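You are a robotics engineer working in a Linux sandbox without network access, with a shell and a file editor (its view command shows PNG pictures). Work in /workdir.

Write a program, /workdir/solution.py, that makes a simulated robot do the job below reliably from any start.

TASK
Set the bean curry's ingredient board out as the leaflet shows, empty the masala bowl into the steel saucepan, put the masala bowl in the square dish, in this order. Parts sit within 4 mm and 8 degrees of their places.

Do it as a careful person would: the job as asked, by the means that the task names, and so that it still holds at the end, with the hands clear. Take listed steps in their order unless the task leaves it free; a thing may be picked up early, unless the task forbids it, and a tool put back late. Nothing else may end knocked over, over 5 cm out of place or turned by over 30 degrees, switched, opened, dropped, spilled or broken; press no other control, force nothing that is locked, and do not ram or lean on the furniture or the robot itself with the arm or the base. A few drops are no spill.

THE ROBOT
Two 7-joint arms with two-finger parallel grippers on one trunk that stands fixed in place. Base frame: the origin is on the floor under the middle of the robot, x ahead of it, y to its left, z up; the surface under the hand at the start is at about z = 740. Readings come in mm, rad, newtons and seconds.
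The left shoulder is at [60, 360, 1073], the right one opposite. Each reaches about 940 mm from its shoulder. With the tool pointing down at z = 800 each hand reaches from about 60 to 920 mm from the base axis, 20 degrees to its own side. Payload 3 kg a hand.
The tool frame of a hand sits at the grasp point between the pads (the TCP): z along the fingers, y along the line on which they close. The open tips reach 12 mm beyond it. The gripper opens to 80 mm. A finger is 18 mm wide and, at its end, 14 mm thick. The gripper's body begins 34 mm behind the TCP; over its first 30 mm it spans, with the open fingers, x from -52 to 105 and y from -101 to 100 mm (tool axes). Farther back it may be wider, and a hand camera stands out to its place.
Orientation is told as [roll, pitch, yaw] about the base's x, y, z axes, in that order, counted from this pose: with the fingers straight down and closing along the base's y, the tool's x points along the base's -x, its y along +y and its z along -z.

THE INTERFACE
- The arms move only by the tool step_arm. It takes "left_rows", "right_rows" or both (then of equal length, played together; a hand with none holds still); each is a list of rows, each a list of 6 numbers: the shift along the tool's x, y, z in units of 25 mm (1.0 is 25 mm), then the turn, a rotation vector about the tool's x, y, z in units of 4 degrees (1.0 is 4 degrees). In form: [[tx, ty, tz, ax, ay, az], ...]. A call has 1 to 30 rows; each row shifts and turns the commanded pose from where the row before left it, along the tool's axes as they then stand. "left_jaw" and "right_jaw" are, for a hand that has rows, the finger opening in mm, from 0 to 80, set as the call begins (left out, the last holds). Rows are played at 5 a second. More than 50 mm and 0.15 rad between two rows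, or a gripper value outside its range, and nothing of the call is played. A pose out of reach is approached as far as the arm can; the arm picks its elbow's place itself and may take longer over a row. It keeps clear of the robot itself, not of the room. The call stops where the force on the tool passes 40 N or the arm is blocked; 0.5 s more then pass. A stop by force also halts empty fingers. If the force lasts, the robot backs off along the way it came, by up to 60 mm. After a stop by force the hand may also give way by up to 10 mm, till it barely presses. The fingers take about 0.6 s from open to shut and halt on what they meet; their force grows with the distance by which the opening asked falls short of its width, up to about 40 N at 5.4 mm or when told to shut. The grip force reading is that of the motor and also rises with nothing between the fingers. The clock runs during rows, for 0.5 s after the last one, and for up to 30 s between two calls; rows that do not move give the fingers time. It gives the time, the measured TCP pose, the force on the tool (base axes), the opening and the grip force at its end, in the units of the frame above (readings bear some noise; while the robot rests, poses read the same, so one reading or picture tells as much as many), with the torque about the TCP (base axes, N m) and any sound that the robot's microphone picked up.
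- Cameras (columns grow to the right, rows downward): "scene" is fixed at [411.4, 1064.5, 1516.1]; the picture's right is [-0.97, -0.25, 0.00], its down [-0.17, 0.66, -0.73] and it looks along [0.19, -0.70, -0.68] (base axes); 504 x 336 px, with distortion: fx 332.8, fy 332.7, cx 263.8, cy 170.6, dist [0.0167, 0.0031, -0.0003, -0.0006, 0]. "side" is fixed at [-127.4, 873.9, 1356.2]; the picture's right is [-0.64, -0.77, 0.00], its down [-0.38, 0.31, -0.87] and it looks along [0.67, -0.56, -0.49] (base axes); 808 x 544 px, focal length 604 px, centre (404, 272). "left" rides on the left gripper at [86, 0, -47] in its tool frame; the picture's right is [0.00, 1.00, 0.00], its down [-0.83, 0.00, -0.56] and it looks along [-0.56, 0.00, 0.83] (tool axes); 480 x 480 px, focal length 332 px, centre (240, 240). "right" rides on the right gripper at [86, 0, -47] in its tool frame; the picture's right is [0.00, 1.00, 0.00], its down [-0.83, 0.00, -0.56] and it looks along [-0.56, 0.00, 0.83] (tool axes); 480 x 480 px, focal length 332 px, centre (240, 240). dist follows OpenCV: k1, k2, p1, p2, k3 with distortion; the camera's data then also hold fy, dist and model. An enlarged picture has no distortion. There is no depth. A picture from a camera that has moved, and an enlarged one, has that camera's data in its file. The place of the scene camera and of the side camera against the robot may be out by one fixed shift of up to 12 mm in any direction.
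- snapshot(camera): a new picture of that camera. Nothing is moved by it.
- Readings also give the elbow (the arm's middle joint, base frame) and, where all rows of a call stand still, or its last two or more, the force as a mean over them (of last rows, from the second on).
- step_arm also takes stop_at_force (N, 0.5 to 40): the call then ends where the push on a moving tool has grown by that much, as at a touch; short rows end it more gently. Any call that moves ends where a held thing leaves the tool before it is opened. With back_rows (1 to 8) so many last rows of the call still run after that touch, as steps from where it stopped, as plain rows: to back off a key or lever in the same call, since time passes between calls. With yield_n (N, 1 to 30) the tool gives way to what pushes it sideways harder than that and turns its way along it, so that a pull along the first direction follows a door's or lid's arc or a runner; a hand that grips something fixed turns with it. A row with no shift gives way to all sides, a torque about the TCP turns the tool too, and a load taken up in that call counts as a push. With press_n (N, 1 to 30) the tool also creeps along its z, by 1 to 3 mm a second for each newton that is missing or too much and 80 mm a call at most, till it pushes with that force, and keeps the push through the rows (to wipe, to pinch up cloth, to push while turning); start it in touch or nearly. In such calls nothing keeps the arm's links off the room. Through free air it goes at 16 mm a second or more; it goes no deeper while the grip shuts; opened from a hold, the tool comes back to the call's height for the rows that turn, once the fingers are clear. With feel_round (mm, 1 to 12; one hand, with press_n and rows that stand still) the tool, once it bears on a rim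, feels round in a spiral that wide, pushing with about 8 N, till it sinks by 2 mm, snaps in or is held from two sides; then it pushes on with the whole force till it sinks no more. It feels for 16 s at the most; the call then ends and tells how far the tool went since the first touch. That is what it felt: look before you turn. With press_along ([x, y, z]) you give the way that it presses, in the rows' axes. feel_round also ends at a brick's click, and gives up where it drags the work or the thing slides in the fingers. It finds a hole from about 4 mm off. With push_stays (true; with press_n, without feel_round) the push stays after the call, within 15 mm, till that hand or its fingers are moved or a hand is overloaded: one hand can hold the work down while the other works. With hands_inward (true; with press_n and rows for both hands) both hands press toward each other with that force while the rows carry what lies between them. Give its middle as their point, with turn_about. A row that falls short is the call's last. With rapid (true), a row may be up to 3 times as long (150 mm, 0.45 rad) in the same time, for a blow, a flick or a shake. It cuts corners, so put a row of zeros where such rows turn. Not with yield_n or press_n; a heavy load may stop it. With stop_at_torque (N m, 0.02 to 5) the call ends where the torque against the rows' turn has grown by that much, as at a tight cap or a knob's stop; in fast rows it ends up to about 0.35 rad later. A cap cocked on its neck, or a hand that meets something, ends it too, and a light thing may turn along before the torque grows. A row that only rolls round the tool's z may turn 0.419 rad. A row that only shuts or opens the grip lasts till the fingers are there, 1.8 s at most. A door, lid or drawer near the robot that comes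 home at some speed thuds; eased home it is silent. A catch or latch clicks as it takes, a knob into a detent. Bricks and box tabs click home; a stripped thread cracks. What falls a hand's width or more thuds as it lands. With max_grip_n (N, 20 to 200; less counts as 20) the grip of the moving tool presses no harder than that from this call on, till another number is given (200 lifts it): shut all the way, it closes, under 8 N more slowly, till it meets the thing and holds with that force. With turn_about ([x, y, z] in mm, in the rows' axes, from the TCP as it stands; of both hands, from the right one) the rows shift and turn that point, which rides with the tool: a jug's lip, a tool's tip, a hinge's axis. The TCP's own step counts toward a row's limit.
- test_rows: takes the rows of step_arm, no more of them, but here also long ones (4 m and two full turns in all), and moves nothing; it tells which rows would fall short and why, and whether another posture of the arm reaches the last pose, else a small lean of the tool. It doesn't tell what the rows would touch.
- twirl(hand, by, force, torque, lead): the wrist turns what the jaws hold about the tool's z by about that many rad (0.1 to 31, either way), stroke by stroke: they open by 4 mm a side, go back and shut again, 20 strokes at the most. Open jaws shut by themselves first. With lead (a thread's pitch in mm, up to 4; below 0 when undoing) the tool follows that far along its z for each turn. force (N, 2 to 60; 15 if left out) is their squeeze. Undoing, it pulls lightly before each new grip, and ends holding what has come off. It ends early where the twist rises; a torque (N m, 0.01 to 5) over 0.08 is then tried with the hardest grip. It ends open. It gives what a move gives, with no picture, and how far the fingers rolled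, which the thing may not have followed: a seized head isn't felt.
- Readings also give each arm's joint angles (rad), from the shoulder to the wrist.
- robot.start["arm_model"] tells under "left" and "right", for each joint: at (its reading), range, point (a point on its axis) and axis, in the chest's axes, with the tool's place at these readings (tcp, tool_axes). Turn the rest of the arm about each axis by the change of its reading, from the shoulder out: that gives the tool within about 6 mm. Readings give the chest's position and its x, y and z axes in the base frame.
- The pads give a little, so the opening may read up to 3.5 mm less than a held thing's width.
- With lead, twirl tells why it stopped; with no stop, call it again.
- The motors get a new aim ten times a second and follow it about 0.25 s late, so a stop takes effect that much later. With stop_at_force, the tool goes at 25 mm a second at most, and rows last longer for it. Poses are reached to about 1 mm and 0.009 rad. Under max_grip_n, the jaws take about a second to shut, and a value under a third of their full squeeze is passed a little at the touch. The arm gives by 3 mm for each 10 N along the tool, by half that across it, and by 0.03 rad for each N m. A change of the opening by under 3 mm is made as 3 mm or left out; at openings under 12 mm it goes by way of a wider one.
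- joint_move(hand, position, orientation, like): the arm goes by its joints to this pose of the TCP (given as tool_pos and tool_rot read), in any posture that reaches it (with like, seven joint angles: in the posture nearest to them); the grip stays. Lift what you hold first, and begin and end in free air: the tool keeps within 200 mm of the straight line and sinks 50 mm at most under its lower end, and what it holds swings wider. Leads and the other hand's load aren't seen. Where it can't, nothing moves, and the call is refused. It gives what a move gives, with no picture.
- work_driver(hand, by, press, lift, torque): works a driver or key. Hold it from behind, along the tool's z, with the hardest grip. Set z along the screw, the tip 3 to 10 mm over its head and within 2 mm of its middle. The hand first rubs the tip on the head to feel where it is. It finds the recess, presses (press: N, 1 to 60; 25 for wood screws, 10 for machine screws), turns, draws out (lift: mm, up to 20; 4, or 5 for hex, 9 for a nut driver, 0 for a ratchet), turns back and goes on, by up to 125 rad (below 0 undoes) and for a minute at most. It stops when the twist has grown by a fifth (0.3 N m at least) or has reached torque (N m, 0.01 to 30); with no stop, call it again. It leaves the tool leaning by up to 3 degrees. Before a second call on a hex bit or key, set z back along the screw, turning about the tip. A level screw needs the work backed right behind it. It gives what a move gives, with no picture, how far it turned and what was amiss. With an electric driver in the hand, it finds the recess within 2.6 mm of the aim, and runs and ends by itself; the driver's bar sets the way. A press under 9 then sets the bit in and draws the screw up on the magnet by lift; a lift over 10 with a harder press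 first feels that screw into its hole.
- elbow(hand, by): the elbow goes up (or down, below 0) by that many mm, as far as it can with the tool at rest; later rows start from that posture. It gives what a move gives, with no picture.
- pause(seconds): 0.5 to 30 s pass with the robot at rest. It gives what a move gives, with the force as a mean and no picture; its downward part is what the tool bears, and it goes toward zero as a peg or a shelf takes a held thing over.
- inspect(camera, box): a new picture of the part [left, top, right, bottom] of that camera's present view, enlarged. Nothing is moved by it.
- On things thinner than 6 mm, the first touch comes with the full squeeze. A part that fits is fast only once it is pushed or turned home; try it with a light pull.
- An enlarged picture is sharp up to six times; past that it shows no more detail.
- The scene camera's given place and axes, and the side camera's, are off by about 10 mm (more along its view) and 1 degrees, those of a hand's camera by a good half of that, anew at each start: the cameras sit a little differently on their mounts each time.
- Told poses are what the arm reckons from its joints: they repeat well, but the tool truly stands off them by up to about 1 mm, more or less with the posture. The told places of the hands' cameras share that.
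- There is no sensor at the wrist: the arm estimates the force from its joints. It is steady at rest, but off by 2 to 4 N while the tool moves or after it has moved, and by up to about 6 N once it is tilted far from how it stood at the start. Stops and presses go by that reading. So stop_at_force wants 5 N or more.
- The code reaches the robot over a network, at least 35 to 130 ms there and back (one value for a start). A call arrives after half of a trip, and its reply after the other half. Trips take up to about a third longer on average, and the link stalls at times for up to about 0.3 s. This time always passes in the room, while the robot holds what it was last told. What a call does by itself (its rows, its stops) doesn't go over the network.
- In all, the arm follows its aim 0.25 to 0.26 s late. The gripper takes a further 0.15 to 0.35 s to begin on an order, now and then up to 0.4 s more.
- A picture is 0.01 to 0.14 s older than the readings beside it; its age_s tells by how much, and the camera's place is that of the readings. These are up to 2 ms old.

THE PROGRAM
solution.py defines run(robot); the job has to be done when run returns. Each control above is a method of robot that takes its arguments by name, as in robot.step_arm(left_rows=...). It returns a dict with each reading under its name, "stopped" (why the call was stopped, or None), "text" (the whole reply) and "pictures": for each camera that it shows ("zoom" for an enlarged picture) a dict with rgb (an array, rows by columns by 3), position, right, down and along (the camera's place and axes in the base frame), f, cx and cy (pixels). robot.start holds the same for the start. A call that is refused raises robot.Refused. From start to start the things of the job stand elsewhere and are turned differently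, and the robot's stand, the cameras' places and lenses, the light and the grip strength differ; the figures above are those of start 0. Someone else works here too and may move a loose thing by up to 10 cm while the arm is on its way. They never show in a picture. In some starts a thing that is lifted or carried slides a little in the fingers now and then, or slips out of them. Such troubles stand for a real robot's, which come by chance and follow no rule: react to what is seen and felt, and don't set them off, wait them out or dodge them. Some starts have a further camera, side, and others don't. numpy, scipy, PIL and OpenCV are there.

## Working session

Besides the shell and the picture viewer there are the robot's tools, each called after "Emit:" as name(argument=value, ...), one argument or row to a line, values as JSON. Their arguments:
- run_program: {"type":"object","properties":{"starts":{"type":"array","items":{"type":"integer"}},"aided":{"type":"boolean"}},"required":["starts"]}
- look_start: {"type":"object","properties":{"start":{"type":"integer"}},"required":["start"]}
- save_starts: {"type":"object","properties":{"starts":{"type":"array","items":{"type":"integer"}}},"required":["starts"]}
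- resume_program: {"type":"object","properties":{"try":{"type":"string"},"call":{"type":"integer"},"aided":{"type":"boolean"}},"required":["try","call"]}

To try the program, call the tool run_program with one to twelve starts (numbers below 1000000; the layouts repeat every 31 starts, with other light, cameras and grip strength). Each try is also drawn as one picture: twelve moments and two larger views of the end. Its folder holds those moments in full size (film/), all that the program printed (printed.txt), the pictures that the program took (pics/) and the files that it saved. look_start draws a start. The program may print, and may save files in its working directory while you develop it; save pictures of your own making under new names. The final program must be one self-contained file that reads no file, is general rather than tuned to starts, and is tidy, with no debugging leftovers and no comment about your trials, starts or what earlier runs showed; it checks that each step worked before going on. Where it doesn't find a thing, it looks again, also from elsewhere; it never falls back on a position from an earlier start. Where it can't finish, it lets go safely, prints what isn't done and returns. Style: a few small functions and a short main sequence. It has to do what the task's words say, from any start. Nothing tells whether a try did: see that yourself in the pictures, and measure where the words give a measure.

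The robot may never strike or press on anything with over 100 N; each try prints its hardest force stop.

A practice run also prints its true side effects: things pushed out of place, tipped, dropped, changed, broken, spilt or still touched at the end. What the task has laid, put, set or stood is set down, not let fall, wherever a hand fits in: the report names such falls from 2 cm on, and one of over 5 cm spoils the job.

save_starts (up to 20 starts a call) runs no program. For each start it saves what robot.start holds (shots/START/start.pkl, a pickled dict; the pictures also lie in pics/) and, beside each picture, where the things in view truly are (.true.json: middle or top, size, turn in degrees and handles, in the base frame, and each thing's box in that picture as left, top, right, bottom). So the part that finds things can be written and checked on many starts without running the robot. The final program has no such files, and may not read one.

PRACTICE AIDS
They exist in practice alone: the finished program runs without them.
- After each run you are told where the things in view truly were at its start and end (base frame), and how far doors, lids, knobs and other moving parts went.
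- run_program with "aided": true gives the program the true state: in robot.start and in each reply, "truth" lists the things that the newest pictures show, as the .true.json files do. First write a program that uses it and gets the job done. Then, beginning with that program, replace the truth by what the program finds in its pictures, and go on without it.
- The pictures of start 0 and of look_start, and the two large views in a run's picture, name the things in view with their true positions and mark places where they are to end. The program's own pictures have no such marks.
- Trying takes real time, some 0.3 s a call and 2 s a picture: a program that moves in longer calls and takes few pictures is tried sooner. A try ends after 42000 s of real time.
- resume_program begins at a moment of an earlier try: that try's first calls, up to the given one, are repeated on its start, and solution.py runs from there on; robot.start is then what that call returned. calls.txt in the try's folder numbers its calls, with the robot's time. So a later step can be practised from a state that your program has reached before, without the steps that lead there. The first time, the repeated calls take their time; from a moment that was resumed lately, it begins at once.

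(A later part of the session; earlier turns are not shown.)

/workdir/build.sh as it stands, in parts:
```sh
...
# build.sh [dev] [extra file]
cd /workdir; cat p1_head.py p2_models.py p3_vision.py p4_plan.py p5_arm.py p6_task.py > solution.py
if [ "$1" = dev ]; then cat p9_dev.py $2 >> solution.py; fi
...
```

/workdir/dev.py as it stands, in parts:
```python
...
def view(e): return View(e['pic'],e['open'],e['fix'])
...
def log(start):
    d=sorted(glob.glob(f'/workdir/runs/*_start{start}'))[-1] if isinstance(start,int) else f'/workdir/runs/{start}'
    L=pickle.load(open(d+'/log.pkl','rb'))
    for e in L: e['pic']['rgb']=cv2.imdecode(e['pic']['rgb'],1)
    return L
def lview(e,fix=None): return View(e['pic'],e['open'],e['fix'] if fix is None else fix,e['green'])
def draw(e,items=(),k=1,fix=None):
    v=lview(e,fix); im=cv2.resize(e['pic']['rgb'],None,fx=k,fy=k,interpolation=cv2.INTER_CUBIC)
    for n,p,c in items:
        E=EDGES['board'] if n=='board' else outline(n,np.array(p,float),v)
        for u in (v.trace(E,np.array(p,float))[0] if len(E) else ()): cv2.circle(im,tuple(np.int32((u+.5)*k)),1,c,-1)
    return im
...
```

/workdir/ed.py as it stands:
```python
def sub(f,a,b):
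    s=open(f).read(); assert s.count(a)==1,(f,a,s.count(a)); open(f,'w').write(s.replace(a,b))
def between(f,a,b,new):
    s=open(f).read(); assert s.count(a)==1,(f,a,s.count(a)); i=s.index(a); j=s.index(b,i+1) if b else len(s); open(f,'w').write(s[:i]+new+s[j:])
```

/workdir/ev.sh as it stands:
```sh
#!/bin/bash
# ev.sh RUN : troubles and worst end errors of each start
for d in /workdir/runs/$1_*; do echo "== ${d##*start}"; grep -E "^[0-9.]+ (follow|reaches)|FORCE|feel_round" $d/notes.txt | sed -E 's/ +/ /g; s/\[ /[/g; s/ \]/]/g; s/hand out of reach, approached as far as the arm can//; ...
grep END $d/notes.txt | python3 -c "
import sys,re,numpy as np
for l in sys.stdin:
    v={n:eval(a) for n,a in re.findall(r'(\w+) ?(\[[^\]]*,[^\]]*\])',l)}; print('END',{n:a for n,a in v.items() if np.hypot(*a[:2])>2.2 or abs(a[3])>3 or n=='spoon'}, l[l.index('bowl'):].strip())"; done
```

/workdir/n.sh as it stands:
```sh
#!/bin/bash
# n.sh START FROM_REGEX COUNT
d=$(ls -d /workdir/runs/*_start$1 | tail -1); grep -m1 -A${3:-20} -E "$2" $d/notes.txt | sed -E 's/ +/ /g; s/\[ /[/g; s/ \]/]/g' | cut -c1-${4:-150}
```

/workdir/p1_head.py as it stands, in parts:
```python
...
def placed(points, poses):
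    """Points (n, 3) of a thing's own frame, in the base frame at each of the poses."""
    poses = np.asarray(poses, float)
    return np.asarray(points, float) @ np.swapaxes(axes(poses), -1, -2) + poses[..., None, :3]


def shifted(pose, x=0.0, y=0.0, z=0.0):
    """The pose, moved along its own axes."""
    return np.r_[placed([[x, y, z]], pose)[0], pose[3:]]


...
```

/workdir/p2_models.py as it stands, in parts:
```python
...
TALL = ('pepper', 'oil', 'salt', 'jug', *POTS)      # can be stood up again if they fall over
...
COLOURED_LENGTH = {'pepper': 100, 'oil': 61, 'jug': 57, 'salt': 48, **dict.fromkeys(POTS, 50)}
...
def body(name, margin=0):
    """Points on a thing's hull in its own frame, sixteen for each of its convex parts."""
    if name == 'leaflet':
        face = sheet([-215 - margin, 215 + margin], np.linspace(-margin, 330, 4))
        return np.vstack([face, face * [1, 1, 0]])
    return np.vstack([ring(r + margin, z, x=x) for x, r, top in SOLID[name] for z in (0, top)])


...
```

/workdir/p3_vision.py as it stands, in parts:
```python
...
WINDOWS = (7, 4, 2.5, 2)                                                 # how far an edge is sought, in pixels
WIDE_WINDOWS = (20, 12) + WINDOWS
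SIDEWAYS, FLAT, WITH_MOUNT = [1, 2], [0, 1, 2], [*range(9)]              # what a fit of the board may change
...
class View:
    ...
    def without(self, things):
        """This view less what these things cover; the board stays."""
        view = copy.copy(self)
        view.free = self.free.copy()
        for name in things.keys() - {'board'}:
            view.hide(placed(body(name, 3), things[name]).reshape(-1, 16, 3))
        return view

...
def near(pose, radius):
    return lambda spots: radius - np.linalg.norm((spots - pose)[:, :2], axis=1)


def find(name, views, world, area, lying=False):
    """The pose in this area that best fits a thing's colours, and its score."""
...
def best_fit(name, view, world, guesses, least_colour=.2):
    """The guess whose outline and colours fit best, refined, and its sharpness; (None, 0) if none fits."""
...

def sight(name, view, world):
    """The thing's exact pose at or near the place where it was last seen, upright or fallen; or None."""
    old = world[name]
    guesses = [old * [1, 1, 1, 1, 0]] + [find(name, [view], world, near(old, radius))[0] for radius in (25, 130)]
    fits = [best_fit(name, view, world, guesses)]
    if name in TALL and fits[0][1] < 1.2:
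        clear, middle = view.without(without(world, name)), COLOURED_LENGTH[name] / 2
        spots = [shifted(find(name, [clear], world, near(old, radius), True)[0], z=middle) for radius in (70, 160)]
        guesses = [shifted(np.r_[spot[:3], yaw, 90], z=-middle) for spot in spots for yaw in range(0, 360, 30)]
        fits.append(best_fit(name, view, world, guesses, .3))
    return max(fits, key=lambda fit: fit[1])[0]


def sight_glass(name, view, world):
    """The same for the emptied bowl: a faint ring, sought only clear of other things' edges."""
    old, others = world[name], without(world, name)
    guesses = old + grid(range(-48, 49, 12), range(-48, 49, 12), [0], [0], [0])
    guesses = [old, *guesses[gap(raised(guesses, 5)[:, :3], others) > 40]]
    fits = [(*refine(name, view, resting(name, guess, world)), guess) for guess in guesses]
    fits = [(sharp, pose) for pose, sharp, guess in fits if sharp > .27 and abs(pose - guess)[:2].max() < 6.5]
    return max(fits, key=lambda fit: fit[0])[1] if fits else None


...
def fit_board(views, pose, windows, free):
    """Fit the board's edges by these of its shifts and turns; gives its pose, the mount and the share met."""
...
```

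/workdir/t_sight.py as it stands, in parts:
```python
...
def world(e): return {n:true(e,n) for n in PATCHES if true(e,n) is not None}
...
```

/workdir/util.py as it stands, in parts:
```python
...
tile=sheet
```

Emit:
run_program(
  starts=[108,109,111,112,113,114,115,116,117,118,120,122],
  aided=true,
)

```text
start 108: the program ran to its end; ended at 612 s after 411 calls; force stops 0; side effects: none; picture: runs/019_start108/film.png
truly, at the start (base frame, mm): ingredient board middle [636.0, 60.0, 749.0], turned -90.0 degrees; curry spoon middle [612.0, 287.0, 747.0], turned 3.0 degrees; oil cruet middle [802.0, 290.0, 797.0], turned 92.0 degrees; pepper grinder middle [660.0, 501.0, 795.0], turned -81.0 degrees; salt cellar middle [833.0, 366.0, 776.0], turned -34.0 degrees; tomato jug middle [813.0, -18.0, 778.0], turned -105.0 degrees; chickpea pot middle [829.0, 176.0, 765.0], turned -38.0 degrees; butter bean pot middle [522.0, 363.0, 765.0], turned -9.0 degrees; baked bean pot middle [783.0, 473.0, 765.0], turned -82.0 degrees; chilli dish middle [633.0, 408.0, 755.0], turned -25.0 degrees; masala bowl middle [547.0, -235.0, 757.0], turned -122.0 degrees; steel saucepan middle [811.0, -276.0, 795.0], turned -27.0 degrees; saucer top [555.0, -351.0, 744.0], turned -90.0 degrees; cork mat middle [753.0, -246.0, 744.0], turned -89.0 degrees; square dish middle [555.0, -351.0, 746.0], turned -90.0 degrees
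truly, at the end (base frame, mm): ingredient board middle [636.0, 60.0, 749.0], turned -90.0 degrees; curry spoon middle [550.0, 60.0, 758.0], turned -90.0 degrees; oil cruet middle [721.0, 189.0, 808.0], turned 81.0 degrees; pepper grinder middle [720.0, 107.0, 806.0], turned -81.0 degrees; salt cellar middle [720.0, 30.0, 787.0], turned 15.0 degrees; tomato jug middle [720.0, -70.0, 789.0], turned -89.0 degrees; chickpea pot middle [632.0, 189.0, 776.0], turned 82.0 degrees; butter bean pot middle [632.0, 104.0, 776.0], turned 123.0 degrees; baked bean pot middle [632.0, 16.0, 776.0], turned -142.0 degrees; chilli dish middle [631.0, -69.0, 766.0], turned -15.0 degrees; masala bowl middle [556.0, -349.0, 761.0], turned -132.0 degrees; steel saucepan middle [811.0, -276.0, 795.0], turned -27.0 degrees; saucer top [555.0, -351.0, 744.0], turned -90.0 degrees
Trouble: the salt is no longer where it was.
Trouble: the butter beans is no longer where it was.
Done.

start 109: the program ran to its end; ended at 629 s after 394 calls; force stops 0; side effects: none; picture: runs/019_start109/film.png
truly, at the start (base frame, mm): ingredient board middle [646.0, 66.0, 749.0], turned -89.0 degrees; curry spoon middle [626.0, 288.0, 747.0], turned 0.0 degrees; oil cruet middle [795.0, 346.0, 797.0], turned -73.0 degrees; pepper grinder middle [484.0, 25.0, 795.0], turned 0.0 degrees; salt cellar middle [713.0, 348.0, 776.0], turned -22.0 degrees; tomato jug middle [824.0, 127.0, 778.0], turned 87.0 degrees; chickpea pot middle [620.0, 529.0, 765.0], turned -93.0 degrees; butter bean pot middle [516.0, 514.0, 765.0], turned -154.0 degrees; baked bean pot middle [860.0, 467.0, 765.0], turned 68.0 degrees; chilli dish middle [619.0, 447.0, 755.0], turned 95.0 degrees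; masala bowl middle [568.0, -219.0, 757.0], turned -91.0 degrees; steel saucepan middle [850.0, -320.0, 789.0], turned -4.0 degrees; saucer top [539.0, -359.0, 744.0], turned -69.0 degrees
truly, at the end (base frame, mm): ingredient board middle [646.0, 66.0, 749.0], turned -89.0 degrees; curry spoon middle [561.0, 65.0, 758.0], turned -89.0 degrees; oil cruet middle [728.0, 197.0, 808.0], turned -72.0 degrees; pepper grinder middle [729.0, 115.0, 806.0], turned -9.0 degrees; salt cellar middle [732.0, 37.0, 787.0], turned -101.0 degrees; tomato jug middle [735.0, -62.0, 789.0], turned -87.0 degrees; chickpea pot middle [641.0, 195.0, 776.0], turned -83.0 degrees; butter bean pot middle [642.0, 109.0, 776.0], turned -103.0 degrees; baked bean pot middle [643.0, 24.0, 776.0], turned 79.0 degrees; chilli dish middle [646.0, -63.0, 766.0], turned -174.0 degrees; masala bowl middle [539.0, -361.0, 761.0], turned -101.0 degrees; steel saucepan middle [850.0, -320.0, 789.0], turned -4.0 degrees; saucer top [539.0, -359.0, 744.0], turned -69.0 degrees; square dish middle [539.0, -359.0, 746.0], turned -69.0 degrees
Done.

start 111: the program ran to its end; ended at 578 s after 393 calls; force stops 0; side effects: none; picture: runs/019_start111/film.png
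truly, at the start (base frame, mm): ingredient board middle [516.0, 116.0, 749.0], turned -92.0 degrees; curry spoon middle [526.0, 338.0, 747.0], turned 0.0 degrees; oil cruet middle [690.0, 288.0, 797.0], turned -165.0 degrees; pepper grinder middle [737.0, 167.0, 795.0], turned -175.0 degrees; salt cellar middle [715.0, 424.0, 776.0], turned 170.0 degrees; tomato jug middle [745.0, 29.0, 778.0], turned 7.0 degrees; chickpea pot middle [505.0, 550.0, 765.0], turned -24.0 degrees; butter bean pot middle [430.0, 426.0, 765.0], turned 154.0 degrees; baked bean pot middle [591.0, 479.0, 765.0], turned -8.0 degrees; chilli dish middle [404.0, 556.0, 755.0], turned 35.0 degrees; masala bowl middle [417.0, -120.0, 757.0], turned -112.0 degrees; steel saucepan middle [660.0, -246.0, 795.0], turned -22.0 degrees; saucer top [418.0, -277.0, 744.0], turned -104.0 degrees; cork mat middle [600.0, -222.0, 744.0], turned -84.0 degrees
truly, at the end (base frame, mm): ingredient board middle [516.0, 116.0, 749.0], turned -92.0 degrees; curry spoon middle [430.0, 118.0, 758.0], turned -91.0 degrees; oil cruet middle [604.0, 242.0, 808.0], turned -167.0 degrees; pepper grinder middle [600.0, 160.0, 806.0], turned -176.0 degrees; salt cellar middle [598.0, 83.0, 787.0], turned 179.0 degrees; tomato jug middle [596.0, -17.0, 789.0], turned -92.0 degrees; chickpea pot middle [516.0, 245.0, 776.0], turned -46.0 degrees; butter bean pot middle [513.0, 158.0, 776.0], turned 170.0 degrees; baked bean pot middle [511.0, 73.0, 776.0], turned -39.0 degrees; chilli dish middle [509.0, -13.0, 766.0], turned 134.0 degrees; masala bowl middle [422.0, -277.0, 761.0], turned -131.0 degrees; steel saucepan middle [660.0, -246.0, 795.0], turned -22.0 degrees; saucer top [418.0, -277.0, 744.0], turned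 -104.0 degrees
Trouble: the butter beans is not in the hand.
Done.

start 112: the program ran to its end; ended at 639 s after 412 calls; force stops 0; side effects: none; picture: runs/019_start112/film.png
truly, at the start (base frame, mm): ingredient board middle [565.0, -61.0, 749.0], turned -87.0 degrees; curry spoon middle [506.0, 180.0, 747.0], turned -7.0 degrees; oil cruet middle [711.0, 208.0, 797.0], turned 15.0 degrees; pepper grinder middle [649.0, 309.0, 795.0], turned 119.0 degrees; salt cellar middle [667.0, 409.0, 776.0], turned 119.0 degrees; tomato jug middle [759.0, 30.0, 778.0], turned -16.0 degrees; chickpea pot middle [780.0, 287.0, 765.0], turned -168.0 degrees; butter bean pot middle [419.0, 298.0, 765.0], turned 19.0 degrees; baked bean pot middle [543.0, 336.0, 765.0], turned 133.0 degrees; chilli dish middle [452.0, 412.0, 755.0], turned -82.0 degrees; masala bowl middle [362.0, -240.0, 757.0], turned -136.0 degrees; steel saucepan middle [662.0, -474.0, 795.0], turned -56.0 degrees; saucer top [414.0, -435.0, 744.0], turned -103.0 degrees; cork mat middle [621.0, -388.0, 744.0], turned -88.0 degrees
truly, at the end (base frame, mm): ingredient board middle [563.0, -61.0, 749.0], turned -88.0 degrees; curry spoon middle [477.0, -66.0, 758.0], turned -88.0 degrees; oil cruet middle [641.0, 72.0, 808.0], turned 18.0 degrees; pepper grinder middle [646.0, -11.0, 806.0], turned 122.0 degrees; salt cellar middle [649.0, -89.0, 787.0], turned 55.0 degrees; tomato jug middle [653.0, -186.0, 789.0], turned -87.0 degrees; chickpea pot middle [554.0, 66.0, 776.0], turned 165.0 degrees; butter bean pot middle [556.0, -19.0, 776.0], turned 161.0 degrees; baked bean pot middle [560.0, -105.0, 776.0], turned 15.0 degrees; chilli dish middle [563.0,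 -191.0, 766.0], turned -30.0 degrees; masala bowl middle [415.0, -433.0, 761.0], turned 174.0 degrees; steel saucepan middle [662.0, -474.0, 795.0], turned -56.0 degrees; saucer top [414.0, -435.0, 744.0], turned -103.0 degrees; square dish middle [414.0, -435.0, 746.0], turned -103.0 degrees
Trouble: the salt is no longer where it was.
Trouble: the chickpeas is no longer where it was.
Done.

start 113: the program ran to its end; ended at 637 s after 432 calls; force stops 0; side effects: none; picture: runs/019_start113/film.png
truly, at the start (base frame, mm): ingredient board middle [543.0, 24.0, 749.0], turned -85.0 degrees; curry spoon middle [562.0, 284.0, 747.0], turned -9.0 degrees; oil cruet middle [753.0, 243.0, 797.0], turned 128.0 degrees; pepper grinder middle [722.0, 92.0, 795.0], turned 106.0 degrees; salt cellar middle [743.0, 487.0, 776.0], turned 141.0 degrees; tomato jug middle [761.0, -33.0, 778.0], turned -64.0 degrees; chickpea pot middle [648.0, 375.0, 765.0], turned -165.0 degrees; butter bean pot middle [532.0, 378.0, 765.0], turned -109.0 degrees; baked bean pot middle [810.0, 353.0, 765.0], turned 157.0 degrees; chilli dish middle [488.0, 520.0, 755.0], turned -72.0 degrees; masala bowl middle [468.0, -251.0, 757.0], turned 111.0 degrees; steel saucepan middle [727.0, -399.0, 789.0], turned -99.0 degrees; saucer top [528.0, -421.0, 744.0], turned -126.0 degrees; cork mat middle [698.0, -272.0, 744.0], turned -90.0 degrees
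truly, at the end (base frame, mm): ingredient board middle [543.0, 25.0, 749.0], turned -85.0 degrees; curry spoon middle [458.0, 21.0, 761.0], turned -87.0 degrees; oil cruet middle [617.0, 161.0, 808.0], turned 131.0 degrees; pepper grinder middle [624.0, 78.0, 806.0], turned 109.0 degrees; salt cellar middle [629.0, 2.0, 787.0], turned 142.0 degrees; tomato jug middle [638.0, -99.0, 789.0], turned -83.0 degrees; chickpea pot middle [528.0, 154.0, 776.0], turned 118.0 degrees; butter bean pot middle [535.0, 68.0, 776.0], turned -27.0 degrees; baked bean pot middle [542.0, -19.0, 776.0], turned 130.0 degrees; chilli dish middle [550.0, -104.0, 766.0], turned -69.0 degrees; masala bowl middle [527.0, -421.0, 761.0], turned 122.0 degrees; steel saucepan middle [727.0, -400.0, 789.0], turned -99.0 degrees; saucer top [528.0, -421.0, 744.0], turned -126.0 degrees; square dish middle [528.0, -421.0, 746.0], turned -126.0 degrees
Trouble: the board is no longer where it was.
Trouble: the spoon is not at its place.
Done.

start 114: the program ran to its end; ended at 642 s after 403 calls; force stops 0; side effects: none; picture: runs/019_start114/film.png
truly, at the start (base frame, mm): ingredient board middle [586.0, -40.0, 749.0], turned -90.0 degrees; curry spoon middle [563.0, 219.0, 747.0], turned -19.0 degrees; oil cruet middle [816.0, -216.0, 797.0], turned 8.0 degrees; pepper grinder middle [611.0, 452.0, 795.0], turned 69.0 degrees; salt cellar middle [704.0, 376.0, 776.0], turned 136.0 degrees; tomato jug middle [769.0, -94.0, 778.0], turned -173.0 degrees; chickpea pot middle [472.0, 487.0, 765.0], turned -33.0 degrees; butter bean pot middle [738.0, 260.0, 765.0], turned -174.0 degrees; baked bean pot middle [537.0, 341.0, 765.0], turned -57.0 degrees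; chilli dish middle [440.0, 345.0, 755.0], turned -148.0 degrees; masala bowl middle [476.0, -281.0, 757.0], turned 15.0 degrees; steel saucepan middle [724.0, -427.0, 795.0], turned -22.0 degrees; saucer top [486.0, -421.0, 744.0], turned -82.0 degrees
truly, at the end (base frame, mm): ingredient board middle [586.0, -40.0, 749.0], turned -90.0 degrees; curry spoon middle [500.0, -39.0, 758.0], turned -90.0 degrees; oil cruet middle [670.0, 90.0, 808.0], turned 18.0 degrees; pepper grinder middle [671.0, 6.0, 806.0], turned 49.0 degrees; salt cellar middle [671.0, -72.0, 787.0], turned 27.0 degrees; tomato jug middle [670.0, -169.0, 789.0], turned -90.0 degrees; chickpea pot middle [583.0, 88.0, 776.0], turned -143.0 degrees; butter bean pot middle [583.0, 3.0, 776.0], turned -174.0 degrees; baked bean pot middle [582.0, -84.0, 776.0], turned 83.0 degrees; chilli dish middle [583.0, -170.0, 766.0], turned 12.0 degrees; masala bowl middle [486.0, -419.0, 761.0], turned -55.0 degrees; steel saucepan middle [724.0, -427.0, 795.0], turned -22.0 degrees; saucer top [486.0, -421.0, 744.0], turned -82.0 degrees; square dish middle [486.0, -421.0, 746.0], turned -82.0 degrees
Trouble: the salt is no longer where it was.
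Done.

start 115: the program ran to its end; ended at 627 s after 407 calls; force stops 0; side effects: none; picture: runs/019_start115/film.png
truly, at the start (base frame, mm): ingredient board middle [559.0, -58.0, 749.0], turned -86.0 degrees; curry spoon middle [566.0, 176.0, 747.0], turned -1.0 degrees; oil cruet middle [555.0, 262.0, 797.0], turned 48.0 degrees; pepper grinder middle [492.0, 341.0, 795.0], turned 49.0 degrees; salt cellar middle [660.0, 351.0, 776.0], turned 27.0 degrees; tomato jug middle [769.0, -148.0, 778.0], turned -59.0 degrees; chickpea pot middle [754.0, 72.0, 765.0], turned -25.0 degrees; butter bean pot middle [501.0, 454.0, 765.0], turned -116.0 degrees; baked bean pot middle [766.0, -23.0, 765.0], turned -79.0 degrees; chilli dish middle [766.0, 267.0, 755.0], turned 93.0 degrees; masala bowl middle [481.0, -346.0, 757.0], turned -143.0 degrees; steel saucepan middle [679.0, -461.0, 795.0], turned -82.0 degrees; saucer top [474.0, -468.0, 744.0], turned -84.0 degrees
truly, at the end (base frame, mm): ingredient board middle [559.0, -58.0, 749.0], turned -86.0 degrees; curry spoon middle [473.0, -65.0, 758.0], turned -87.0 degrees; oil cruet middle [635.0, 77.0, 808.0], turned 62.0 degrees; pepper grinder middle [639.0, -5.0, 806.0], turned 53.0 degrees; salt cellar middle [645.0, -85.0, 787.0], turned 31.0 degrees; tomato jug middle [652.0, -183.0, 789.0], turned -85.0 degrees; chickpea pot middle [547.0, 70.0, 776.0], turned -22.0 degrees; butter bean pot middle [552.0, -16.0, 776.0], turned -62.0 degrees; baked bean pot middle [557.0, -100.0, 776.0], turned -65.0 degrees; chilli dish middle [563.0, -188.0, 766.0], turned 57.0 degrees; masala bowl middle [475.0, -466.0, 761.0], turned -86.0 degrees; steel saucepan middle [679.0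, -461.0, 795.0], turned -82.0 degrees; saucer top [474.0, -468.0, 744.0], turned -84.0 degrees; square dish middle [474.0, -468.0, 746.0], turned -84.0 degrees
Trouble: the bowl is not in the hand.
Done.

start 116: the program ran to its end; ended at 633 s after 391 calls; force stops 0; side effects: none; picture: runs/019_start116/film.png
truly, at the start (base frame, mm): ingredient board middle [594.0, 50.0, 749.0], turned -83.0 degrees; curry spoon middle [641.0, 281.0, 747.0], turned 0.0 degrees; oil cruet middle [808.0, 220.0, 797.0], turned -119.0 degrees; pepper grinder middle [738.0, 356.0, 795.0], turned 156.0 degrees; salt cellar middle [456.0, 383.0, 776.0], turned -170.0 degrees; tomato jug middle [801.0, -29.0, 778.0], turned -166.0 degrees; chickpea pot middle [830.0, 343.0, 765.0], turned -1.0 degrees; butter bean pot middle [854.0, 480.0, 765.0], turned -141.0 degrees; baked bean pot middle [565.0, 397.0, 765.0], turned 72.0 degrees; chilli dish middle [476.0, 487.0, 755.0], turned 68.0 degrees; masala bowl middle [509.0, -241.0, 757.0], turned 102.0 degrees; steel saucepan middle [812.0, -333.0, 787.0], turned -33.0 degrees; saucer top [494.0, -378.0, 744.0], turned -105.0 degrees
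truly, at the end (base frame, mm): ingredient board middle [594.0, 50.0, 749.0], turned -83.0 degrees; curry spoon middle [508.0, 39.0, 758.0], turned -83.0 degrees; oil cruet middle [663.0, 188.0, 808.0], turned -112.0 degrees; pepper grinder middle [672.0, 106.0, 806.0], turned 133.0 degrees; salt cellar middle [681.0, 30.0, 787.0], turned -163.0 degrees; tomato jug middle [693.0, -70.0, 789.0], turned -84.0 degrees; chickpea pot middle [574.0, 177.0, 776.0], turned -15.0 degrees; butter bean pot middle [584.0, 92.0, 776.0], turned -134.0 degrees; baked bean pot middle [594.0, 7.0, 776.0], turned 10.0 degrees; chilli dish middle [605.0, -79.0, 766.0], turned 64.0 degrees; masala bowl middle [495.0, -378.0, 761.0], turned 72.0 degrees; steel saucepan middle [813.0, -333.0, 787.0], turned -32.0 degrees; saucer top [494.0, -378.0, 744.0], turned -105.0 degrees; square dish middle [494.0, -378.0, 746.0], turned -105.0 degrees
Done.

start 117: the program ran to its end; ended at 591 s after 382 calls; force stops 0; side effects: none; picture: runs/019_start117/film.png
truly, at the start (base frame, mm): ingredient board middle [602.0, 101.0, 749.0], turned -92.0 degrees; curry spoon middle [700.0, 340.0, 747.0], turned 4.0 degrees; oil cruet middle [682.0, 439.0, 797.0], turned 50.0 degrees; pepper grinder middle [841.0, 262.0, 795.0], turned -122.0 degrees; salt cellar middle [831.0, 177.0, 776.0], turned 72.0 degrees; tomato jug middle [805.0, 92.0, 778.0], turned 19.0 degrees; chickpea pot middle [572.0, 534.0, 765.0], turned 173.0 degrees; butter bean pot middle [501.0, 422.0, 765.0], turned -80.0 degrees; baked bean pot middle [791.0, 430.0, 765.0], turned -53.0 degrees; chilli dish middle [761.0, 556.0, 755.0], turned 58.0 degrees; masala bowl middle [532.0, -173.0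, 757.0], turned 113.0 degrees; steel saucepan middle [811.0, -313.0, 791.0], turned 8.0 degrees; saucer top [519.0, -309.0, 744.0], turned -91.0 degrees; cork mat middle [710.0, -213.0, 744.0], turned -106.0 degrees; square dish middle [519.0, -309.0, 746.0], turned -91.0 degrees
truly, at the end (base frame, mm): ingredient board middle [602.0, 100.0, 749.0], turned -92.0 degrees; curry spoon middle [516.0, 102.0, 758.0], turned -92.0 degrees; oil cruet middle [692.0, 226.0, 808.0], turned 28.0 degrees; pepper grinder middle [688.0, 143.0, 806.0], turned -124.0 degrees; salt cellar middle [685.0, 66.0, 787.0], turned 111.0 degrees; tomato jug middle [682.0, -33.0, 789.0], turned -92.0 degrees; chickpea pot middle [602.0, 230.0, 776.0], turned -149.0 degrees; butter bean pot middle [600.0, 142.0, 776.0], turned 9.0 degrees; baked bean pot middle [597.0, 58.0, 776.0], turned -75.0 degrees; chilli dish middle [595.0, -29.0, 766.0], turned 137.0 degrees; masala bowl middle [520.0, -307.0, 761.0], turned 132.0 degrees; steel saucepan middle [811.0, -313.0, 791.0], turned 7.0 degrees; saucer top [519.0, -309.0, 744.0], turned -91.0 degrees
Done.

start 118: the program ran to its end; ended at 575 s after 393 calls; force stops 0; side effects: none; picture: runs/019_start118/film.png
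truly, at the start (base frame, mm): ingredient board middle [586.0, 10.0, 749.0], turned -90.0 degrees; curry spoon middle [561.0, 233.0, 747.0], turned 0.0 degrees; oil cruet middle [779.0, 183.0, 797.0], turned 127.0 degrees; pepper grinder middle [814.0, 342.0, 795.0], turned -58.0 degrees; salt cellar middle [791.0, 451.0, 776.0], turned 140.0 degrees; tomato jug middle [793.0, 26.0, 778.0], turned 2.0 degrees; chickpea pot middle [534.0, 435.0, 765.0], turned 142.0 degrees; butter bean pot middle [517.0, 329.0, 765.0], turned -72.0 degrees; baked bean pot middle [645.0, 306.0, 765.0], turned 4.0 degrees; chilli dish middle [444.0, 450.0, 755.0], turned -83.0 degrees; masala bowl middle [578.0, -229.0, 757.0], turned 103.0 degrees; steel saucepan middle [812.0, -357.0, 787.0], turned 3.0 degrees; saucer top [472.0, -345.0, 744.0], turned -98.0 degrees
truly, at the end (base frame, mm): ingredient board middle [586.0, 10.0, 749.0], turned -90.0 degrees; curry spoon middle [500.0, 9.0, 758.0], turned -90.0 degrees; oil cruet middle [670.0, 139.0, 808.0], turned 127.0 degrees; pepper grinder middle [670.0, 57.0, 806.0], turned -78.0 degrees; salt cellar middle [669.0, -21.0, 787.0], turned 111.0 degrees; tomato jug middle [669.0, -121.0, 789.0], turned -90.0 degrees; chickpea pot middle [581.0, 139.0, 776.0], turned 172.0 degrees; butter bean pot middle [581.0, 53.0, 776.0], turned -54.0 degrees; baked bean pot middle [581.0, -33.0, 776.0], turned -126.0 degrees; chilli dish middle [581.0, -119.0, 766.0], turned -23.0 degrees; masala bowl middle [475.0, -344.0, 761.0], turned 113.0 degrees; steel saucepan middle [812.0, -357.0, 787.0], turned 3.0 degrees; saucer top [472.0, -345.0, 744.0], turned -98.0 degrees; square dish middle [472.0, -345.0, 746.0], turned -98.0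 degrees
Trouble: the butter beans is no longer where it was.
Done.

start 120: the program ran to its end; ended at 588 s after 388 calls; force stops 0; side effects: none; picture: runs/019_start120/film.png
truly, at the start (base frame, mm): ingredient board middle [541.0, 148.0, 749.0], turned -87.0 degrees; curry spoon middle [726.0, 467.0, 747.0], turned 84.0 degrees; oil cruet middle [608.0, 440.0, 797.0], turned 109.0 degrees; pepper grinder middle [446.0, 492.0, 795.0], turned -69.0 degrees; salt cellar middle [806.0, 377.0, 776.0], turned -113.0 degrees; tomato jug middle [773.0, 22.0, 778.0], turned -14.0 degrees; chickpea pot middle [528.0, 467.0, 765.0], turned -101.0 degrees; butter bean pot middle [434.0, 407.0, 765.0], turned 137.0 degrees; baked bean pot middle [747.0, 190.0, 765.0], turned 22.0 degrees; chilli dish middle [509.0, 633.0, 755.0], turned -164.0 degrees; masala bowl middle [453.0, -138.0, 757.0], turned -39.0 degrees; steel saucepan middle [727.0, -251.0, 794.0], turned -106.0 degrees; saucer top [462.0, -271.0, 744.0], turned -98.0 degrees; cork mat middle [632.0, -198.0, 744.0], turned -83.0 degrees
truly, at the end (base frame, mm): ingredient board middle [541.0, 148.0, 749.0], turned -87.0 degrees; curry spoon middle [455.0, 142.0, 758.0], turned -87.0 degrees; oil cruet middle [617.0, 282.0, 808.0], turned 112.0 degrees; pepper grinder middle [622.0, 200.0, 806.0], turned -106.0 degrees; salt cellar middle [628.0, 122.0, 787.0], turned -149.0 degrees; tomato jug middle [633.0, 24.0, 789.0], turned -87.0 degrees; chickpea pot middle [529.0, 276.0, 776.0], turned -17.0 degrees; butter bean pot middle [535.0, 190.0, 776.0], turned -140.0 degrees; baked bean pot middle [540.0, 105.0, 776.0], turned -4.0 degrees; chilli dish middle [544.0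, 18.0, 766.0], turned -140.0 degrees; masala bowl middle [459.0, -270.0, 761.0], turned -29.0 degrees; steel saucepan middle [727.0, -251.0, 794.0], turned -106.0 degrees; saucer top [462.0, -271.0, 744.0], turned -98.0 degrees
Trouble: the salt is no longer where it was.
Done.

start 122: the program ran to its end; ended at 632 s after 414 calls; force stops 0; side effects: none; picture: runs/019_start122/film.png
truly, at the start (base frame, mm): ingredient board middle [545.0, 60.0, 749.0], turned -93.0 degrees; curry spoon middle [576.0, 288.0, 747.0], turned 0.0 degrees; oil cruet middle [722.0, 179.0, 797.0], turned 129.0 degrees; pepper grinder middle [553.0, 457.0, 795.0], turned 116.0 degrees; salt cellar middle [809.0, 368.0, 776.0], turned 41.0 degrees; tomato jug middle [828.0, -134.0, 778.0], turned -106.0 degrees; chickpea pot middle [696.0, 367.0, 765.0], turned 109.0 degrees; butter bean pot middle [469.0, 393.0, 765.0], turned -71.0 degrees; baked bean pot middle [436.0, 513.0, 765.0], turned -84.0 degrees; chilli dish middle [560.0, 551.0, 755.0], turned -159.0 degrees; masala bowl middle [545.0, -196.0, 757.0], turned 60.0 degrees; steel saucepan middle [785.0, -369.0, 788.0], turned -40.0 degrees; saucer top [509.0, -362.0, 744.0], turned -76.0 degrees; cork mat middle [692.0, -239.0, 744.0], turned -88.0 degrees
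truly, at the end (base frame, mm): ingredient board middle [545.0, 60.0, 749.0], turned -93.0 degrees; curry spoon middle [460.0, 64.0, 758.0], turned -93.0 degrees; oil cruet middle [636.0, 184.0, 808.0], turned 126.0 degrees; pepper grinder middle [632.0, 102.0, 806.0], turned 93.0 degrees; salt cellar middle [627.0, 24.0, 787.0], turned -53.0 degrees; tomato jug middle [622.0, -75.0, 789.0], turned -94.0 degrees; chickpea pot middle [548.0, 188.0, 776.0], turned 26.0 degrees; butter bean pot middle [544.0, 103.0, 776.0], turned 36.0 degrees; baked bean pot middle [538.0, 17.0, 776.0], turned 163.0 degrees; chilli dish middle [534.0, -68.0, 766.0], turned -92.0 degrees; masala bowl middle [510.0, -362.0, 761.0], turned 60.0 degrees; steel saucepan middle [785.0, -369.0, 788.0], turned -40.0 degrees; saucer top [509.0, -362.0, 744.0], turned -76.0 degrees; square dish middle [509.0, -362.0, 746.0], turned -76.0 degrees
Trouble: the salt is no longer where it was.
Done.
```

```bash
cd /workdir; ./ev.sh 019 160; grep -B3 -h "confirm TROUBLE" runs/019_*/notes.txt | grep -E "sight" | sed -E 's/ +/ /g; s/\[ /[/g; s/ \]/]/g' | cut -c1-150; ./n.sh 113 "pick spoon" 32
```

```text
== 108
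END {'spoon': [-0.0, 0.0, 758.0, 0.0]} bowl [1. 2.] 761.0
== 109
418.3 press_down {'feel_round': 4} [644.9 -64.3 774.6 -39. 0.1] it sank and bears again, or is held from
END {'jug': [-0.5, 2.4, 789.0, 2.0], 'spoon': [-0.5, 1.0, 758.0, 0.0]} bowl [ 0. -2.] 761.0
== 111
289.7 follow [429.6 426.2 821.8 -139.6 -10.2] [429.4 426.1 821.6 -139.6 -10.1] stopped in row 3 (left hand): the held thing left the tool []
END {'spoon': [1.0, -0.0, 758.0, 1.0]} bowl [4. 0.] 761.0
== 112
314.8 press_down {'feel_round': 4} [648.3 -86.6 797.5 -44.7 0.6] 
END {'jug': [-1.9, 1.4, 789.0, 1.0], 'spoon': [2.0, -0.1, 758.0, 0.0]} bowl [1. 2.] 761.0
== 113
329.2 press_down {'feel_round': 4} [628. 3.7 796.9 -47.8 0.] it sank and bears again, or is held from
417.1 press_down {'feel_round': 4} [528. 154.1 784.9 -40.6 -0.3] it sank and bears again, or is held from
459.6 press_down {'feel_round': 4} [550.1 -103.3 774. -37.4 -0.3] it sank and bears again, or is held from
END {'spoon': [-3.4, 1.0, 761.0, -2.0]} bowl [-1.  0.] 761.0
== 114
334.4 press_down {'feel_round': 4} [670.1 -71.4 797.8 -49.3 -0.4] it sank and bears again, or is held from
END {'spoon': [-1.0, 0.0, 758.0, 0.0]} bowl [0. 2.] 761.0
== 115
546.4 follow [482.4 -346. 811.6 80.1 -35.2] [481.6 -345.7 812. 80. -34.9] stopped in row 3 (right hand): the held thing left the tool []
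END {'spoon': [1.0, -0.3, 758.0, -1.0]} bowl [1. 2.] 761.0
== 116
END {'spoon': [0.4, -0.7, 758.0, 0.0]} bowl [1. 0.] 761.0
== 117
END {'spoon': [1.0, -0.0, 758.0, 0.0]} bowl [1. 2.] 761.0
== 118
END {'spoon': [1.0, -0.0, 758.0, 0.0]} bowl [3. 1.] 761.0
== 120
END {'spoon': [1.5, -0.2, 758.0, 0.0]} bowl [-3.  1.] 761.0
== 122
END {'spoon': [0.5, 0.9, 758.0, 0.0]} bowl [1. 0.] 761.0
526.2 pick spoon left [-50. 0. 14.5 0. 0.] [-49.7 0.6 14.2 -360. -0.3] 12.9 16.4
531.7 fit_board 67 [543.2 25.5 -87.1] 0.93 ERR [0.2 0.5 -2.1]
534.3 fit_board 68 [543.1 25.5 -87.] 0.91 ERR [0.1 0.5 -2.]
537.6 lower 0.0
544.5 sight 69 spoon [457.9 21.9 751. -86.7 0.] T [458. 21. 761. -87. 2.] d [0.7 0.9] ERR [-0.1 0.9 0.3]
544.5 fit_board 69 [544.9 23.7 -86.9] 0.87 ERR [1.9 -1.3 -1.9]
544.5 is_set spoon [-1.1 2.8 0. 0.2]
549.0 sight 70 spoon [457.7 22.1 751. -86.6 0.] T [458. 21. 761. -87. 2.] d [-0.2 0.2] ERR [-0.3 1.1 0.4]
549.0 fit_board 70 [544.6 24.2 -86.9] 0.92 ERR [1.6 -0.8 -1.9]
549.0 is_set spoon [-1. 2.5 0. 0.3]
549.0 is_set spoon [-1. 2.5 0. 0.3]
564.9 sight 71 pan [738.6 -333.8 740. 262.8 0.] T [737.2 -334.8 789. -99. 8.] d [-0.1 7.3] ERR [1.4 1. 0.]
569.7 sight 72 dish [528.1 -420.2 740. -35.9 0.] T [528. -421. 744. -126. 0.] d [-10.9 -1.2] ERR [0.1 0.8 0.]
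574.5 sight 73 bowl [467.7 -250.8 740. 0. 0.] T [468. -251. 757. 111. 0.] d [-0.5 0.2] ERR [-0.3 0.2 -0.]
580.1 sight 74 bowl [467.8 -253.8 740. 0. 0.] T [468. -251. 757. 111. 0.] d [0.1 -3.1] ERR [-0.2 -2.8 -0.]
586.8 pick bowl right [0. 0. 27. 120. -35.] [-0.4 0.2 27.3 119.7 -35.1] 57.0 20.1
586.8 plan_pour 28 [747.6 -345.8 915. 127.2 10.]
595.3 sight 75 pan [740.7 -341.4 740. 262.8 0.] T [737.2 -334.8 789. -99. 8.] d [2.1 -7.5] ERR [3.5 -6.6 0.]
607.1 masala_left 76 False
617.4 sight 77 dish [527.1 -421.9 740. -35.7 0.] T [528. -421. 744. -126. 0.] d [-1.1 -1.7] ERR [-0.9 -0.9 0.]
621.8 lower -0.2
630.1 sight_glass 78 [525.8 -419.7 744. 10. 0.] (array([-1.2, 2.2]), np.float64(0.27)) ERR [-1.2 1.3 -0.]
636.5 END pepper[1.3, 1.3, 806.0, -0.0] oil[-0.0, 1.6, 808.0, -0.0] jug[1.8, -0.6, 789.0, 2.0] salt[-0.6, -0.3, 787.0, -0.0] butter[-0.5, -0.2, 776.0,
```

```bash
cd /workdir; grep -E "fit_board|lower|press_down|pick |is_set" runs/019_start113/notes.txt | sed -E 's/ +/ /g; s/\[ /[/g; s/ \]/]/g' | cut -c1-90 | awk '{printf "%-92s", $0; if (NR%2==0) print ""}' | sed -E 's/ {3,}/   /g'; for s in 108 112 114 118 120 122; do grep -E " sight [0-9]+ .* (None|d \[ *-?[0-9]{2,})" runs/019_start$s/notes.txt | sed -E 's/ +/ /g; s/\[ /[/g; s/ \]/]/g' | cut -c1-140 | grep -vE "dish|pan|spoon"; done
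```

```text
71.6 fit_board 11 [543.6 23.8 -85.8] 0.97 ERR [0.6 -0.2 -0.8]   71.6 fit_board 11 [535.8 23.2 94.1] 0.34 ERR [-7.2 -0.8 179.1]   
107.2 fit_board 15 [544. 26.6 -87.] 0.88 ERR [1. 2.6 -2.]   107.2 fit_board 15 [535.9 26.3 93.2] 0.32 ERR [-7.1 2.3 178.2]   
129.6 pick pepper left [0. 0. 86. 230. 0.] [-0.3 1.3 85.5 -129.9 -0.2] 38.5 23.3   132.9 fit_board 18 [543.3 27. -87.] 0.81 ERR [0.3 3. -2.]   
135.5 fit_board 19 [543.2 27.1 -87.] 0.74 ERR [0.2 3.1 -2.]   138.5 lower 0.2   
144.9 fit_board 20 [542.9 28.3 -86.8] 0.92 ERR [-0.1 4.3 -1.8]   144.9 is_set pepper [1.6 -1.6 0. 86.8]   
163.4 pick oil left [0. 0. 100. 260. 10.] [-0.5 -0.3 99.3 -100.1 10.] 20.6 22.7   167.3 fit_board 23 [540.8 28.5 -86.8] 0.91 ERR [-2.2 4.5 -1.8]   
170.1 fit_board 24 [540.9 28.4 -86.8] 0.93 ERR [-2.1 4.4 -1.8]   172.9 lower -0.1   
179.2 fit_board 25 [540.6 28.5 -86.7] 0.93 ERR [-2.4 4.5 -1.7]   179.2 is_set oil [1.5 0.4 0. 90.]   
200.4 pick jug left [0. 0. 61.5 20. -20.] [0.4 -0.5 61.3 -339.8 -20.] 54.2 18.6   204.3 fit_board 29 [540.6 28.5 -86.7] 0.0 ERR [-2.4 4.5 -1.7]   
204.3 fit_board 29 [549.1 30.9 -87.2] 0.73 ERR [6.1 6.9 -2.2]   206.9 fit_board 30 [549.8 31.5 -87.6] 0.59 ERR [6.8 7.5 -2.6]   
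206.9 fit_board 30 [549.8 31.5 -87.7] 0.61 ERR [6.8 7.5 -2.7]   213.6 lower 0.1   
226.4 fit_board 32 [542.8 26.7 -86.9] 0.99 ERR [-0.2 2.7 -1.9]   264.0 pick jug right [0. 0. 59.7 230. 10.] [0.3 0.2 60. -129.9 9.7] 53.5 22.8   
267.7 fit_board 36 [544.1 24.2 -85.8] 0.95 ERR [1.1 0.2 -0.8]   270.3 fit_board 37 [543.4 24.2 -85.8] 0.86 ERR [0.4 0.2 -0.8]   
273.5 lower 0.2   280.0 fit_board 39 [543.5 24.2 -85.6] 0.89 ERR [0.5 0.2 -0.6]   
280.0 is_set jug [-0.6 -0.9 0. 362.6]   309.5 pick salt left [0. 0. 47. 310. 0.] [-0.8 0.8 46. -49.8 0.4] 35.7 20.8   
318.2 fit_board 42 [545.3 30.8 -87.4] 0.7 ERR [2.3 6.8 -2.4]   320.8 fit_board 43 [545. 30.3 -87.1] 0.64 ERR [2. 6.3 -2.1]   
320.8 fit_board 43 [545.1 30.6 -87.3] 0.69 ERR [2.1 6.6 -2.3]   323.3 lower 6.6   
325.5 press_down {} [629.7 4.2 803.5 -47.3 0.1]   329.2 press_down {'feel_round': 4} [628. 3.7 796.9 -47.8 0.] it sank and bears again, or i  
337.8 fit_board 44 [544.8 28.2 -86.7] 0.89 ERR [1.8 4.2 -1.7]   337.8 is_set salt [0.5 -0.2 0. 86.7]   
355.6 pick butter beans left [0. 0. 37. 280. 0.] [-0.5 0. 36.6 -80. -0.2] 56.7 21.2   361.1 fit_board 47 [541.5 28.2 -87.2] 0.9 ERR [-1.5 4.2 -2.2]   
363.9 fit_board 48 [541.4 28.1 -87.2] 0.87 ERR [-1.6 4.1 -2.2]   366.4 lower 7.0   
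368.6 press_down {} [534.7 68.9 787.6 2.6 -0.3]   376.1 fit_board 49 [542.2 27.6 -87.] 1.0 ERR [-0.8 2.6 -2.]   
376.1 is_set butter beans [0. 1.7 0. 169.7]   393.5 pick chickpeas left [0. 0. 37. 40. 0.] [-0.3 0.4 36.9 40.4 0.2] 56.7 20.5   
398.4 fit_board 52 [539.8 27.8 -87.1] 0.73 ERR [-3.2 2.8 -2.1]   401.0 fit_board 53 [539.8 27.9 -87.1] 0.69 ERR [-3.2 2.9 -2.1]   
403.4 lower 6.5   405.6 press_down {} [529.5 157.1 794.3 -36.8 0.3]   
417.1 press_down {'feel_round': 4} [528. 154.1 784.9 -40.6 -0.3] it sank and bears again,   423.8 fit_board 54 [540.6 27.3 -86.9] 1.0 ERR [-2.4 2.3 -1.9]   
423.8 is_set chickpeas [-0.3 0.9 0. 86.9]   440.6 pick chilli left [0. 0. 24. 320. 0.] [0.6 -0.2 23.6 -39.9 -0.1] 55.6 21.1   
449.9 fit_board 57 [539.6 27.1 -86.9] 0.21 ERR [-3.4 2.1 -1.9]   449.9 fit_board 57 [548.7 27.3 -87.1] 0.95 ERR [5.7 2.3 -2.1]   
452.6 fit_board 58 [548.6 27.3 -87.1] 0.74 ERR [5.6 2.3 -2.1]   455.0 lower 5.7   
457.2 press_down {} [550.7 -102.8 779. -36.9 -0.4]   459.6 press_down {'feel_round': 4} [550.1 -103.3 774. -37.4 -0.3] it sank and bears again,  
468.9 fit_board 59 [547.5 25.2 -86.8] 0.94 ERR [4.5 0.2 -1.8]   468.9 is_set chilli [0.7 0.6 0. 86.8]   
486.9 pick baked beans left [0. 0. 37. 230. 20.] [0.3 0.4 37.6 -130.1 20.] 55.3 23.0   494.5 fit_board 62 [544.4 25.4 -87.] 0.92 ERR [1.4 0.4 -2.]   
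497.1 fit_board 63 [544.4 25.2 -87.] 0.86 ERR [1.4 0.2 -2.]   500.1 lower -0.3   
506.4 fit_board 64 [544.6 25.6 -86.7] 0.92 ERR [1.6 0.6 -1.7]   506.4 is_set baked beans [-0.4 -1.3 0. 59.7]   
526.2 pick spoon left [-50. 0. 14.5 0. 0.] [-49.7 0.6 14.2 -360. -0.3] 12.9 16.4   531.7 fit_board 67 [543.2 25.5 -87.1] 0.93 ERR [0.2 0.5 -2.1]   
534.3 fit_board 68 [543.1 25.5 -87.] 0.91 ERR [0.1 0.5 -2.]   537.6 lower 0.0   
544.5 fit_board 69 [544.9 23.7 -86.9] 0.87 ERR [1.9 -1.3 -1.9]   544.5 is_set spoon [-1.1 2.8 0. 0.2]   
549.0 fit_board 70 [544.6 24.2 -86.9] 0.92 ERR [1.6 -0.8 -1.9]   549.0 is_set spoon [-1. 2.5 0. 0.3]   
549.0 is_set spoon [-1. 2.5 0. 0.3]   586.8 pick bowl right [0. 0. 27. 120. -35.] [-0.4 0.2 27.3 119.7 -35.1] 57.0 20.1   
621.8 lower -0.2   265.0 sight 34 salt [903.6 285.8 759.5 9.6 90.] T [833. 366. 776. -34. 0.] d [70.2 -80.3] ERR [70.6 -80.2 0.]
322.6 sight 41 butter beans [599.1 345. 740. 0. 0.] T [600. 345. 765. -8. 0.] d [76.8 -18.6] ERR [-0.9 0. 0.]
327.4 sight 42 butter beans [599.2 345.7 740. 0. 0.] T [600. 345. 765. -8. 0.] d [76.8 -17.9] ERR [-0.8 0.7 0.]
256.5 sight 34 salt None T [667. 409. 776. 119. 0.] d None
375.9 sight 46 chickpeas [867.8 286.7 740. 0. 0.] T [869. 287. 765. -167. 0.] d [88.6 -0.6] ERR [-1.2 -0.3 0.]
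381.6 sight 47 chickpeas [868.5 287.6 740. 0. 0.] T [869. 287. 765. -167. 0.] d [89.2 0.4] ERR [-0.5 0.6 0.]
288.2 sight 34 salt [641.2 417.2 740. 0. 0.] T [641. 418. 776. 147. 0.] d [-62.9 41.4] ERR [0.2 -0.8 -0.]
296.4 sight 35 salt [640.9 417.2 740. 0. 0.] T [641. 418. 776. 147. 0.] d [-63.2 41.4] ERR [-0.1 -0.8 -0.]
292.3 sight 39 butter beans [451.4 352.9 740. 0. 0.] T [453. 354. 765. -74. 0.] d [-64.1 24.2] ERR [-1.6 -1.1 0.]
297.2 sight 40 butter beans [452. 353.3 740. 0. 0.] T [453. 354. 765. -74. 0.] d [-63.5 24.5] ERR [-1. -0.7 0.]
252.4 sight 34 salt [891.4 369. 759.5 13.6 90.] T [806. 377. 776. -113. 0.] d [85.4 -8.5] ERR [85.4 -8. 0.]
268.6 sight 34 salt [876.1 284.3 759.5 -2.3 90.] T [809. 368. 776. 41. 0.] d [67.8 -84.] ERR [67.1 -83.7 -0.]
```

```bash
cd /workdir; cat > e1.py <<'EOF'
from ed import *
between('p3_vision.py',"def sight(","def sight_glass(",'''def sight(name, view, world):
    """The thing's exact pose at or near the place where it was last seen, upright or fallen; or None."""
    old = world[name]
    guesses = [old * [1, 1, 1, 1, 0]] + [find(name, [view], world, near(old, radius))[0] for radius in (25, 130)]
    pose, sharp = best_fit(name, view, world, guesses)
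    if name not in TALL or sharp > 1.2:
        return pose
    clear, middle = view.without(without(world, name)), COLOURED_LENGTH[name] / 2
    areas = [near(old, 70), near(old, 160)] if pose is None else [near(pose, 20)]
    spots = [shifted(find(name, [clear], world, area, lying=True)[0], z=middle) for area in areas]
    guesses = [shifted(np.r_[spot[:3], yaw, 90], z=-middle) for spot in spots for yaw in range(0, 360, 30)]
    fallen, fallen_sharp = best_fit(name, view, world, guesses, .3)
    return fallen if fallen_sharp > sharp else pose


''')
sub('p3_vision.py',"placed(body(name, 3), things[name])","placed(body(name, 12 if name == 'leaflet' else 3), things[name])")
EOF
python3 e1.py; cat > t1.py <<'EOF'
from dev import *
L=log(113); B=L[15]['world'].get('board'); print(L[11]['truth']['board'],L[15]['truth']['board'],L[11]['fix'],L[16]['fix'],[e['fix'] for e in L if e['hand']=='right'][-1])
b0=np.array([543.6,23.8,740,-85.8,0]); ims=[]
V=[lview(e) for e in L[12:16]]
b,m,s=fit_board(V,b0,WIDE_WINDOWS,WITH_MOUNT); print(b,m,s)
for e in L[12:16]: ims.append(draw(e,[('board',b,(255,0,0))],fix=m)); print(e['pose'],np.degrees(e['q']).round())
for k in range(4):
    print('leave',k,fit_board([lview(e) for j,e in enumerate(L[12:16]) if j!=k],b0,WIDE_WINDOWS,WITH_MOUNT))
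for e in L[12:16]: print(fit_board([lview(e,m)],b,WINDOWS,FLAT))
tile(ims,4,'a')
EOF
python3 t1.py
```

```text
[543.  24. 749. -85.   0.] [543.  24. 749. -85.   0.] [0. 0. 0. 0. 0. 0.] [ 2.97  1.82 -1.5  -0.15 -0.45  1.69] [ 5.33  7.06 -4.36  0.45 -0.02 -0.34]
[543.95  26.57 740.   -87.07   0.  ] [ 3.42  1.84 -1.55 -0.15 -0.52  1.78] 0.8782475802343352
[ 511.6    -6.4  1012.3    44.46   15.3 ] [  1.  13.  36. 114.   9.  58.  76.]
[442.2   82.1  918.8  -29.65 -14.78] [ -0.  -2.  36. 152.  -2.  15.   9.]
[ 521.    -13.9  1010.2  -120.04   33.98] [ 19.  20.  33. 105. -43.  78. -51.]
[ 615.9     4.3   983.5  -194.97    4.81] [  -7.   30.   46.  102.  -28.   55. -145.]
leave 0 (array([543.74,  26.14, 740.  , -86.81,   0.  ]), array([ 6.09,  0.21, -0.71, -0.44, -0.9 ,  1.34]), np.float64(0.8866894197952219))
leave 1 (array([544.04,  26.64, 740.  , -86.99,   0.  ]), array([ 2.05,  0.83, -1.37, -0.3 , -0.32,  1.75]), np.float64(0.9865591397849462))
leave 2 (array([543.54,  26.56, 740.  , -86.7 ,   0.  ]), array([ 3.9 ,  2.58, -1.49, -0.  , -0.52,  1.31]), np.float64(0.943498978897209))
leave 3 (array([544.03,  26.4 , 740.  , -86.67,   0.  ]), array([ 5.31,  1.7 , -0.77, -0.17, -0.81,  1.29]), np.float64(0.9153583617747441))
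(array([543.95,  26.59, 740.  , -87.11,   0.  ]), array([0., 0., 0., 0., 0., 0.]), np.float64(1.0))
(array([542.91,  25.97, 740.  , -87.36,   0.  ]), array([0., 0., 0., 0., 0., 0.]), np.float64(0.7936842105263158))
(array([544.22,  26.49, 740.  , -87.  ,   0.  ]), array([0., 0., 0., 0., 0., 0.]), np.float64(0.97165991902834))
(array([543.76,  26.82, 740.  , -87.11,   0.  ]), array([0., 0., 0., 0., 0., 0.]), np.float64(0.9959758551307847))
```

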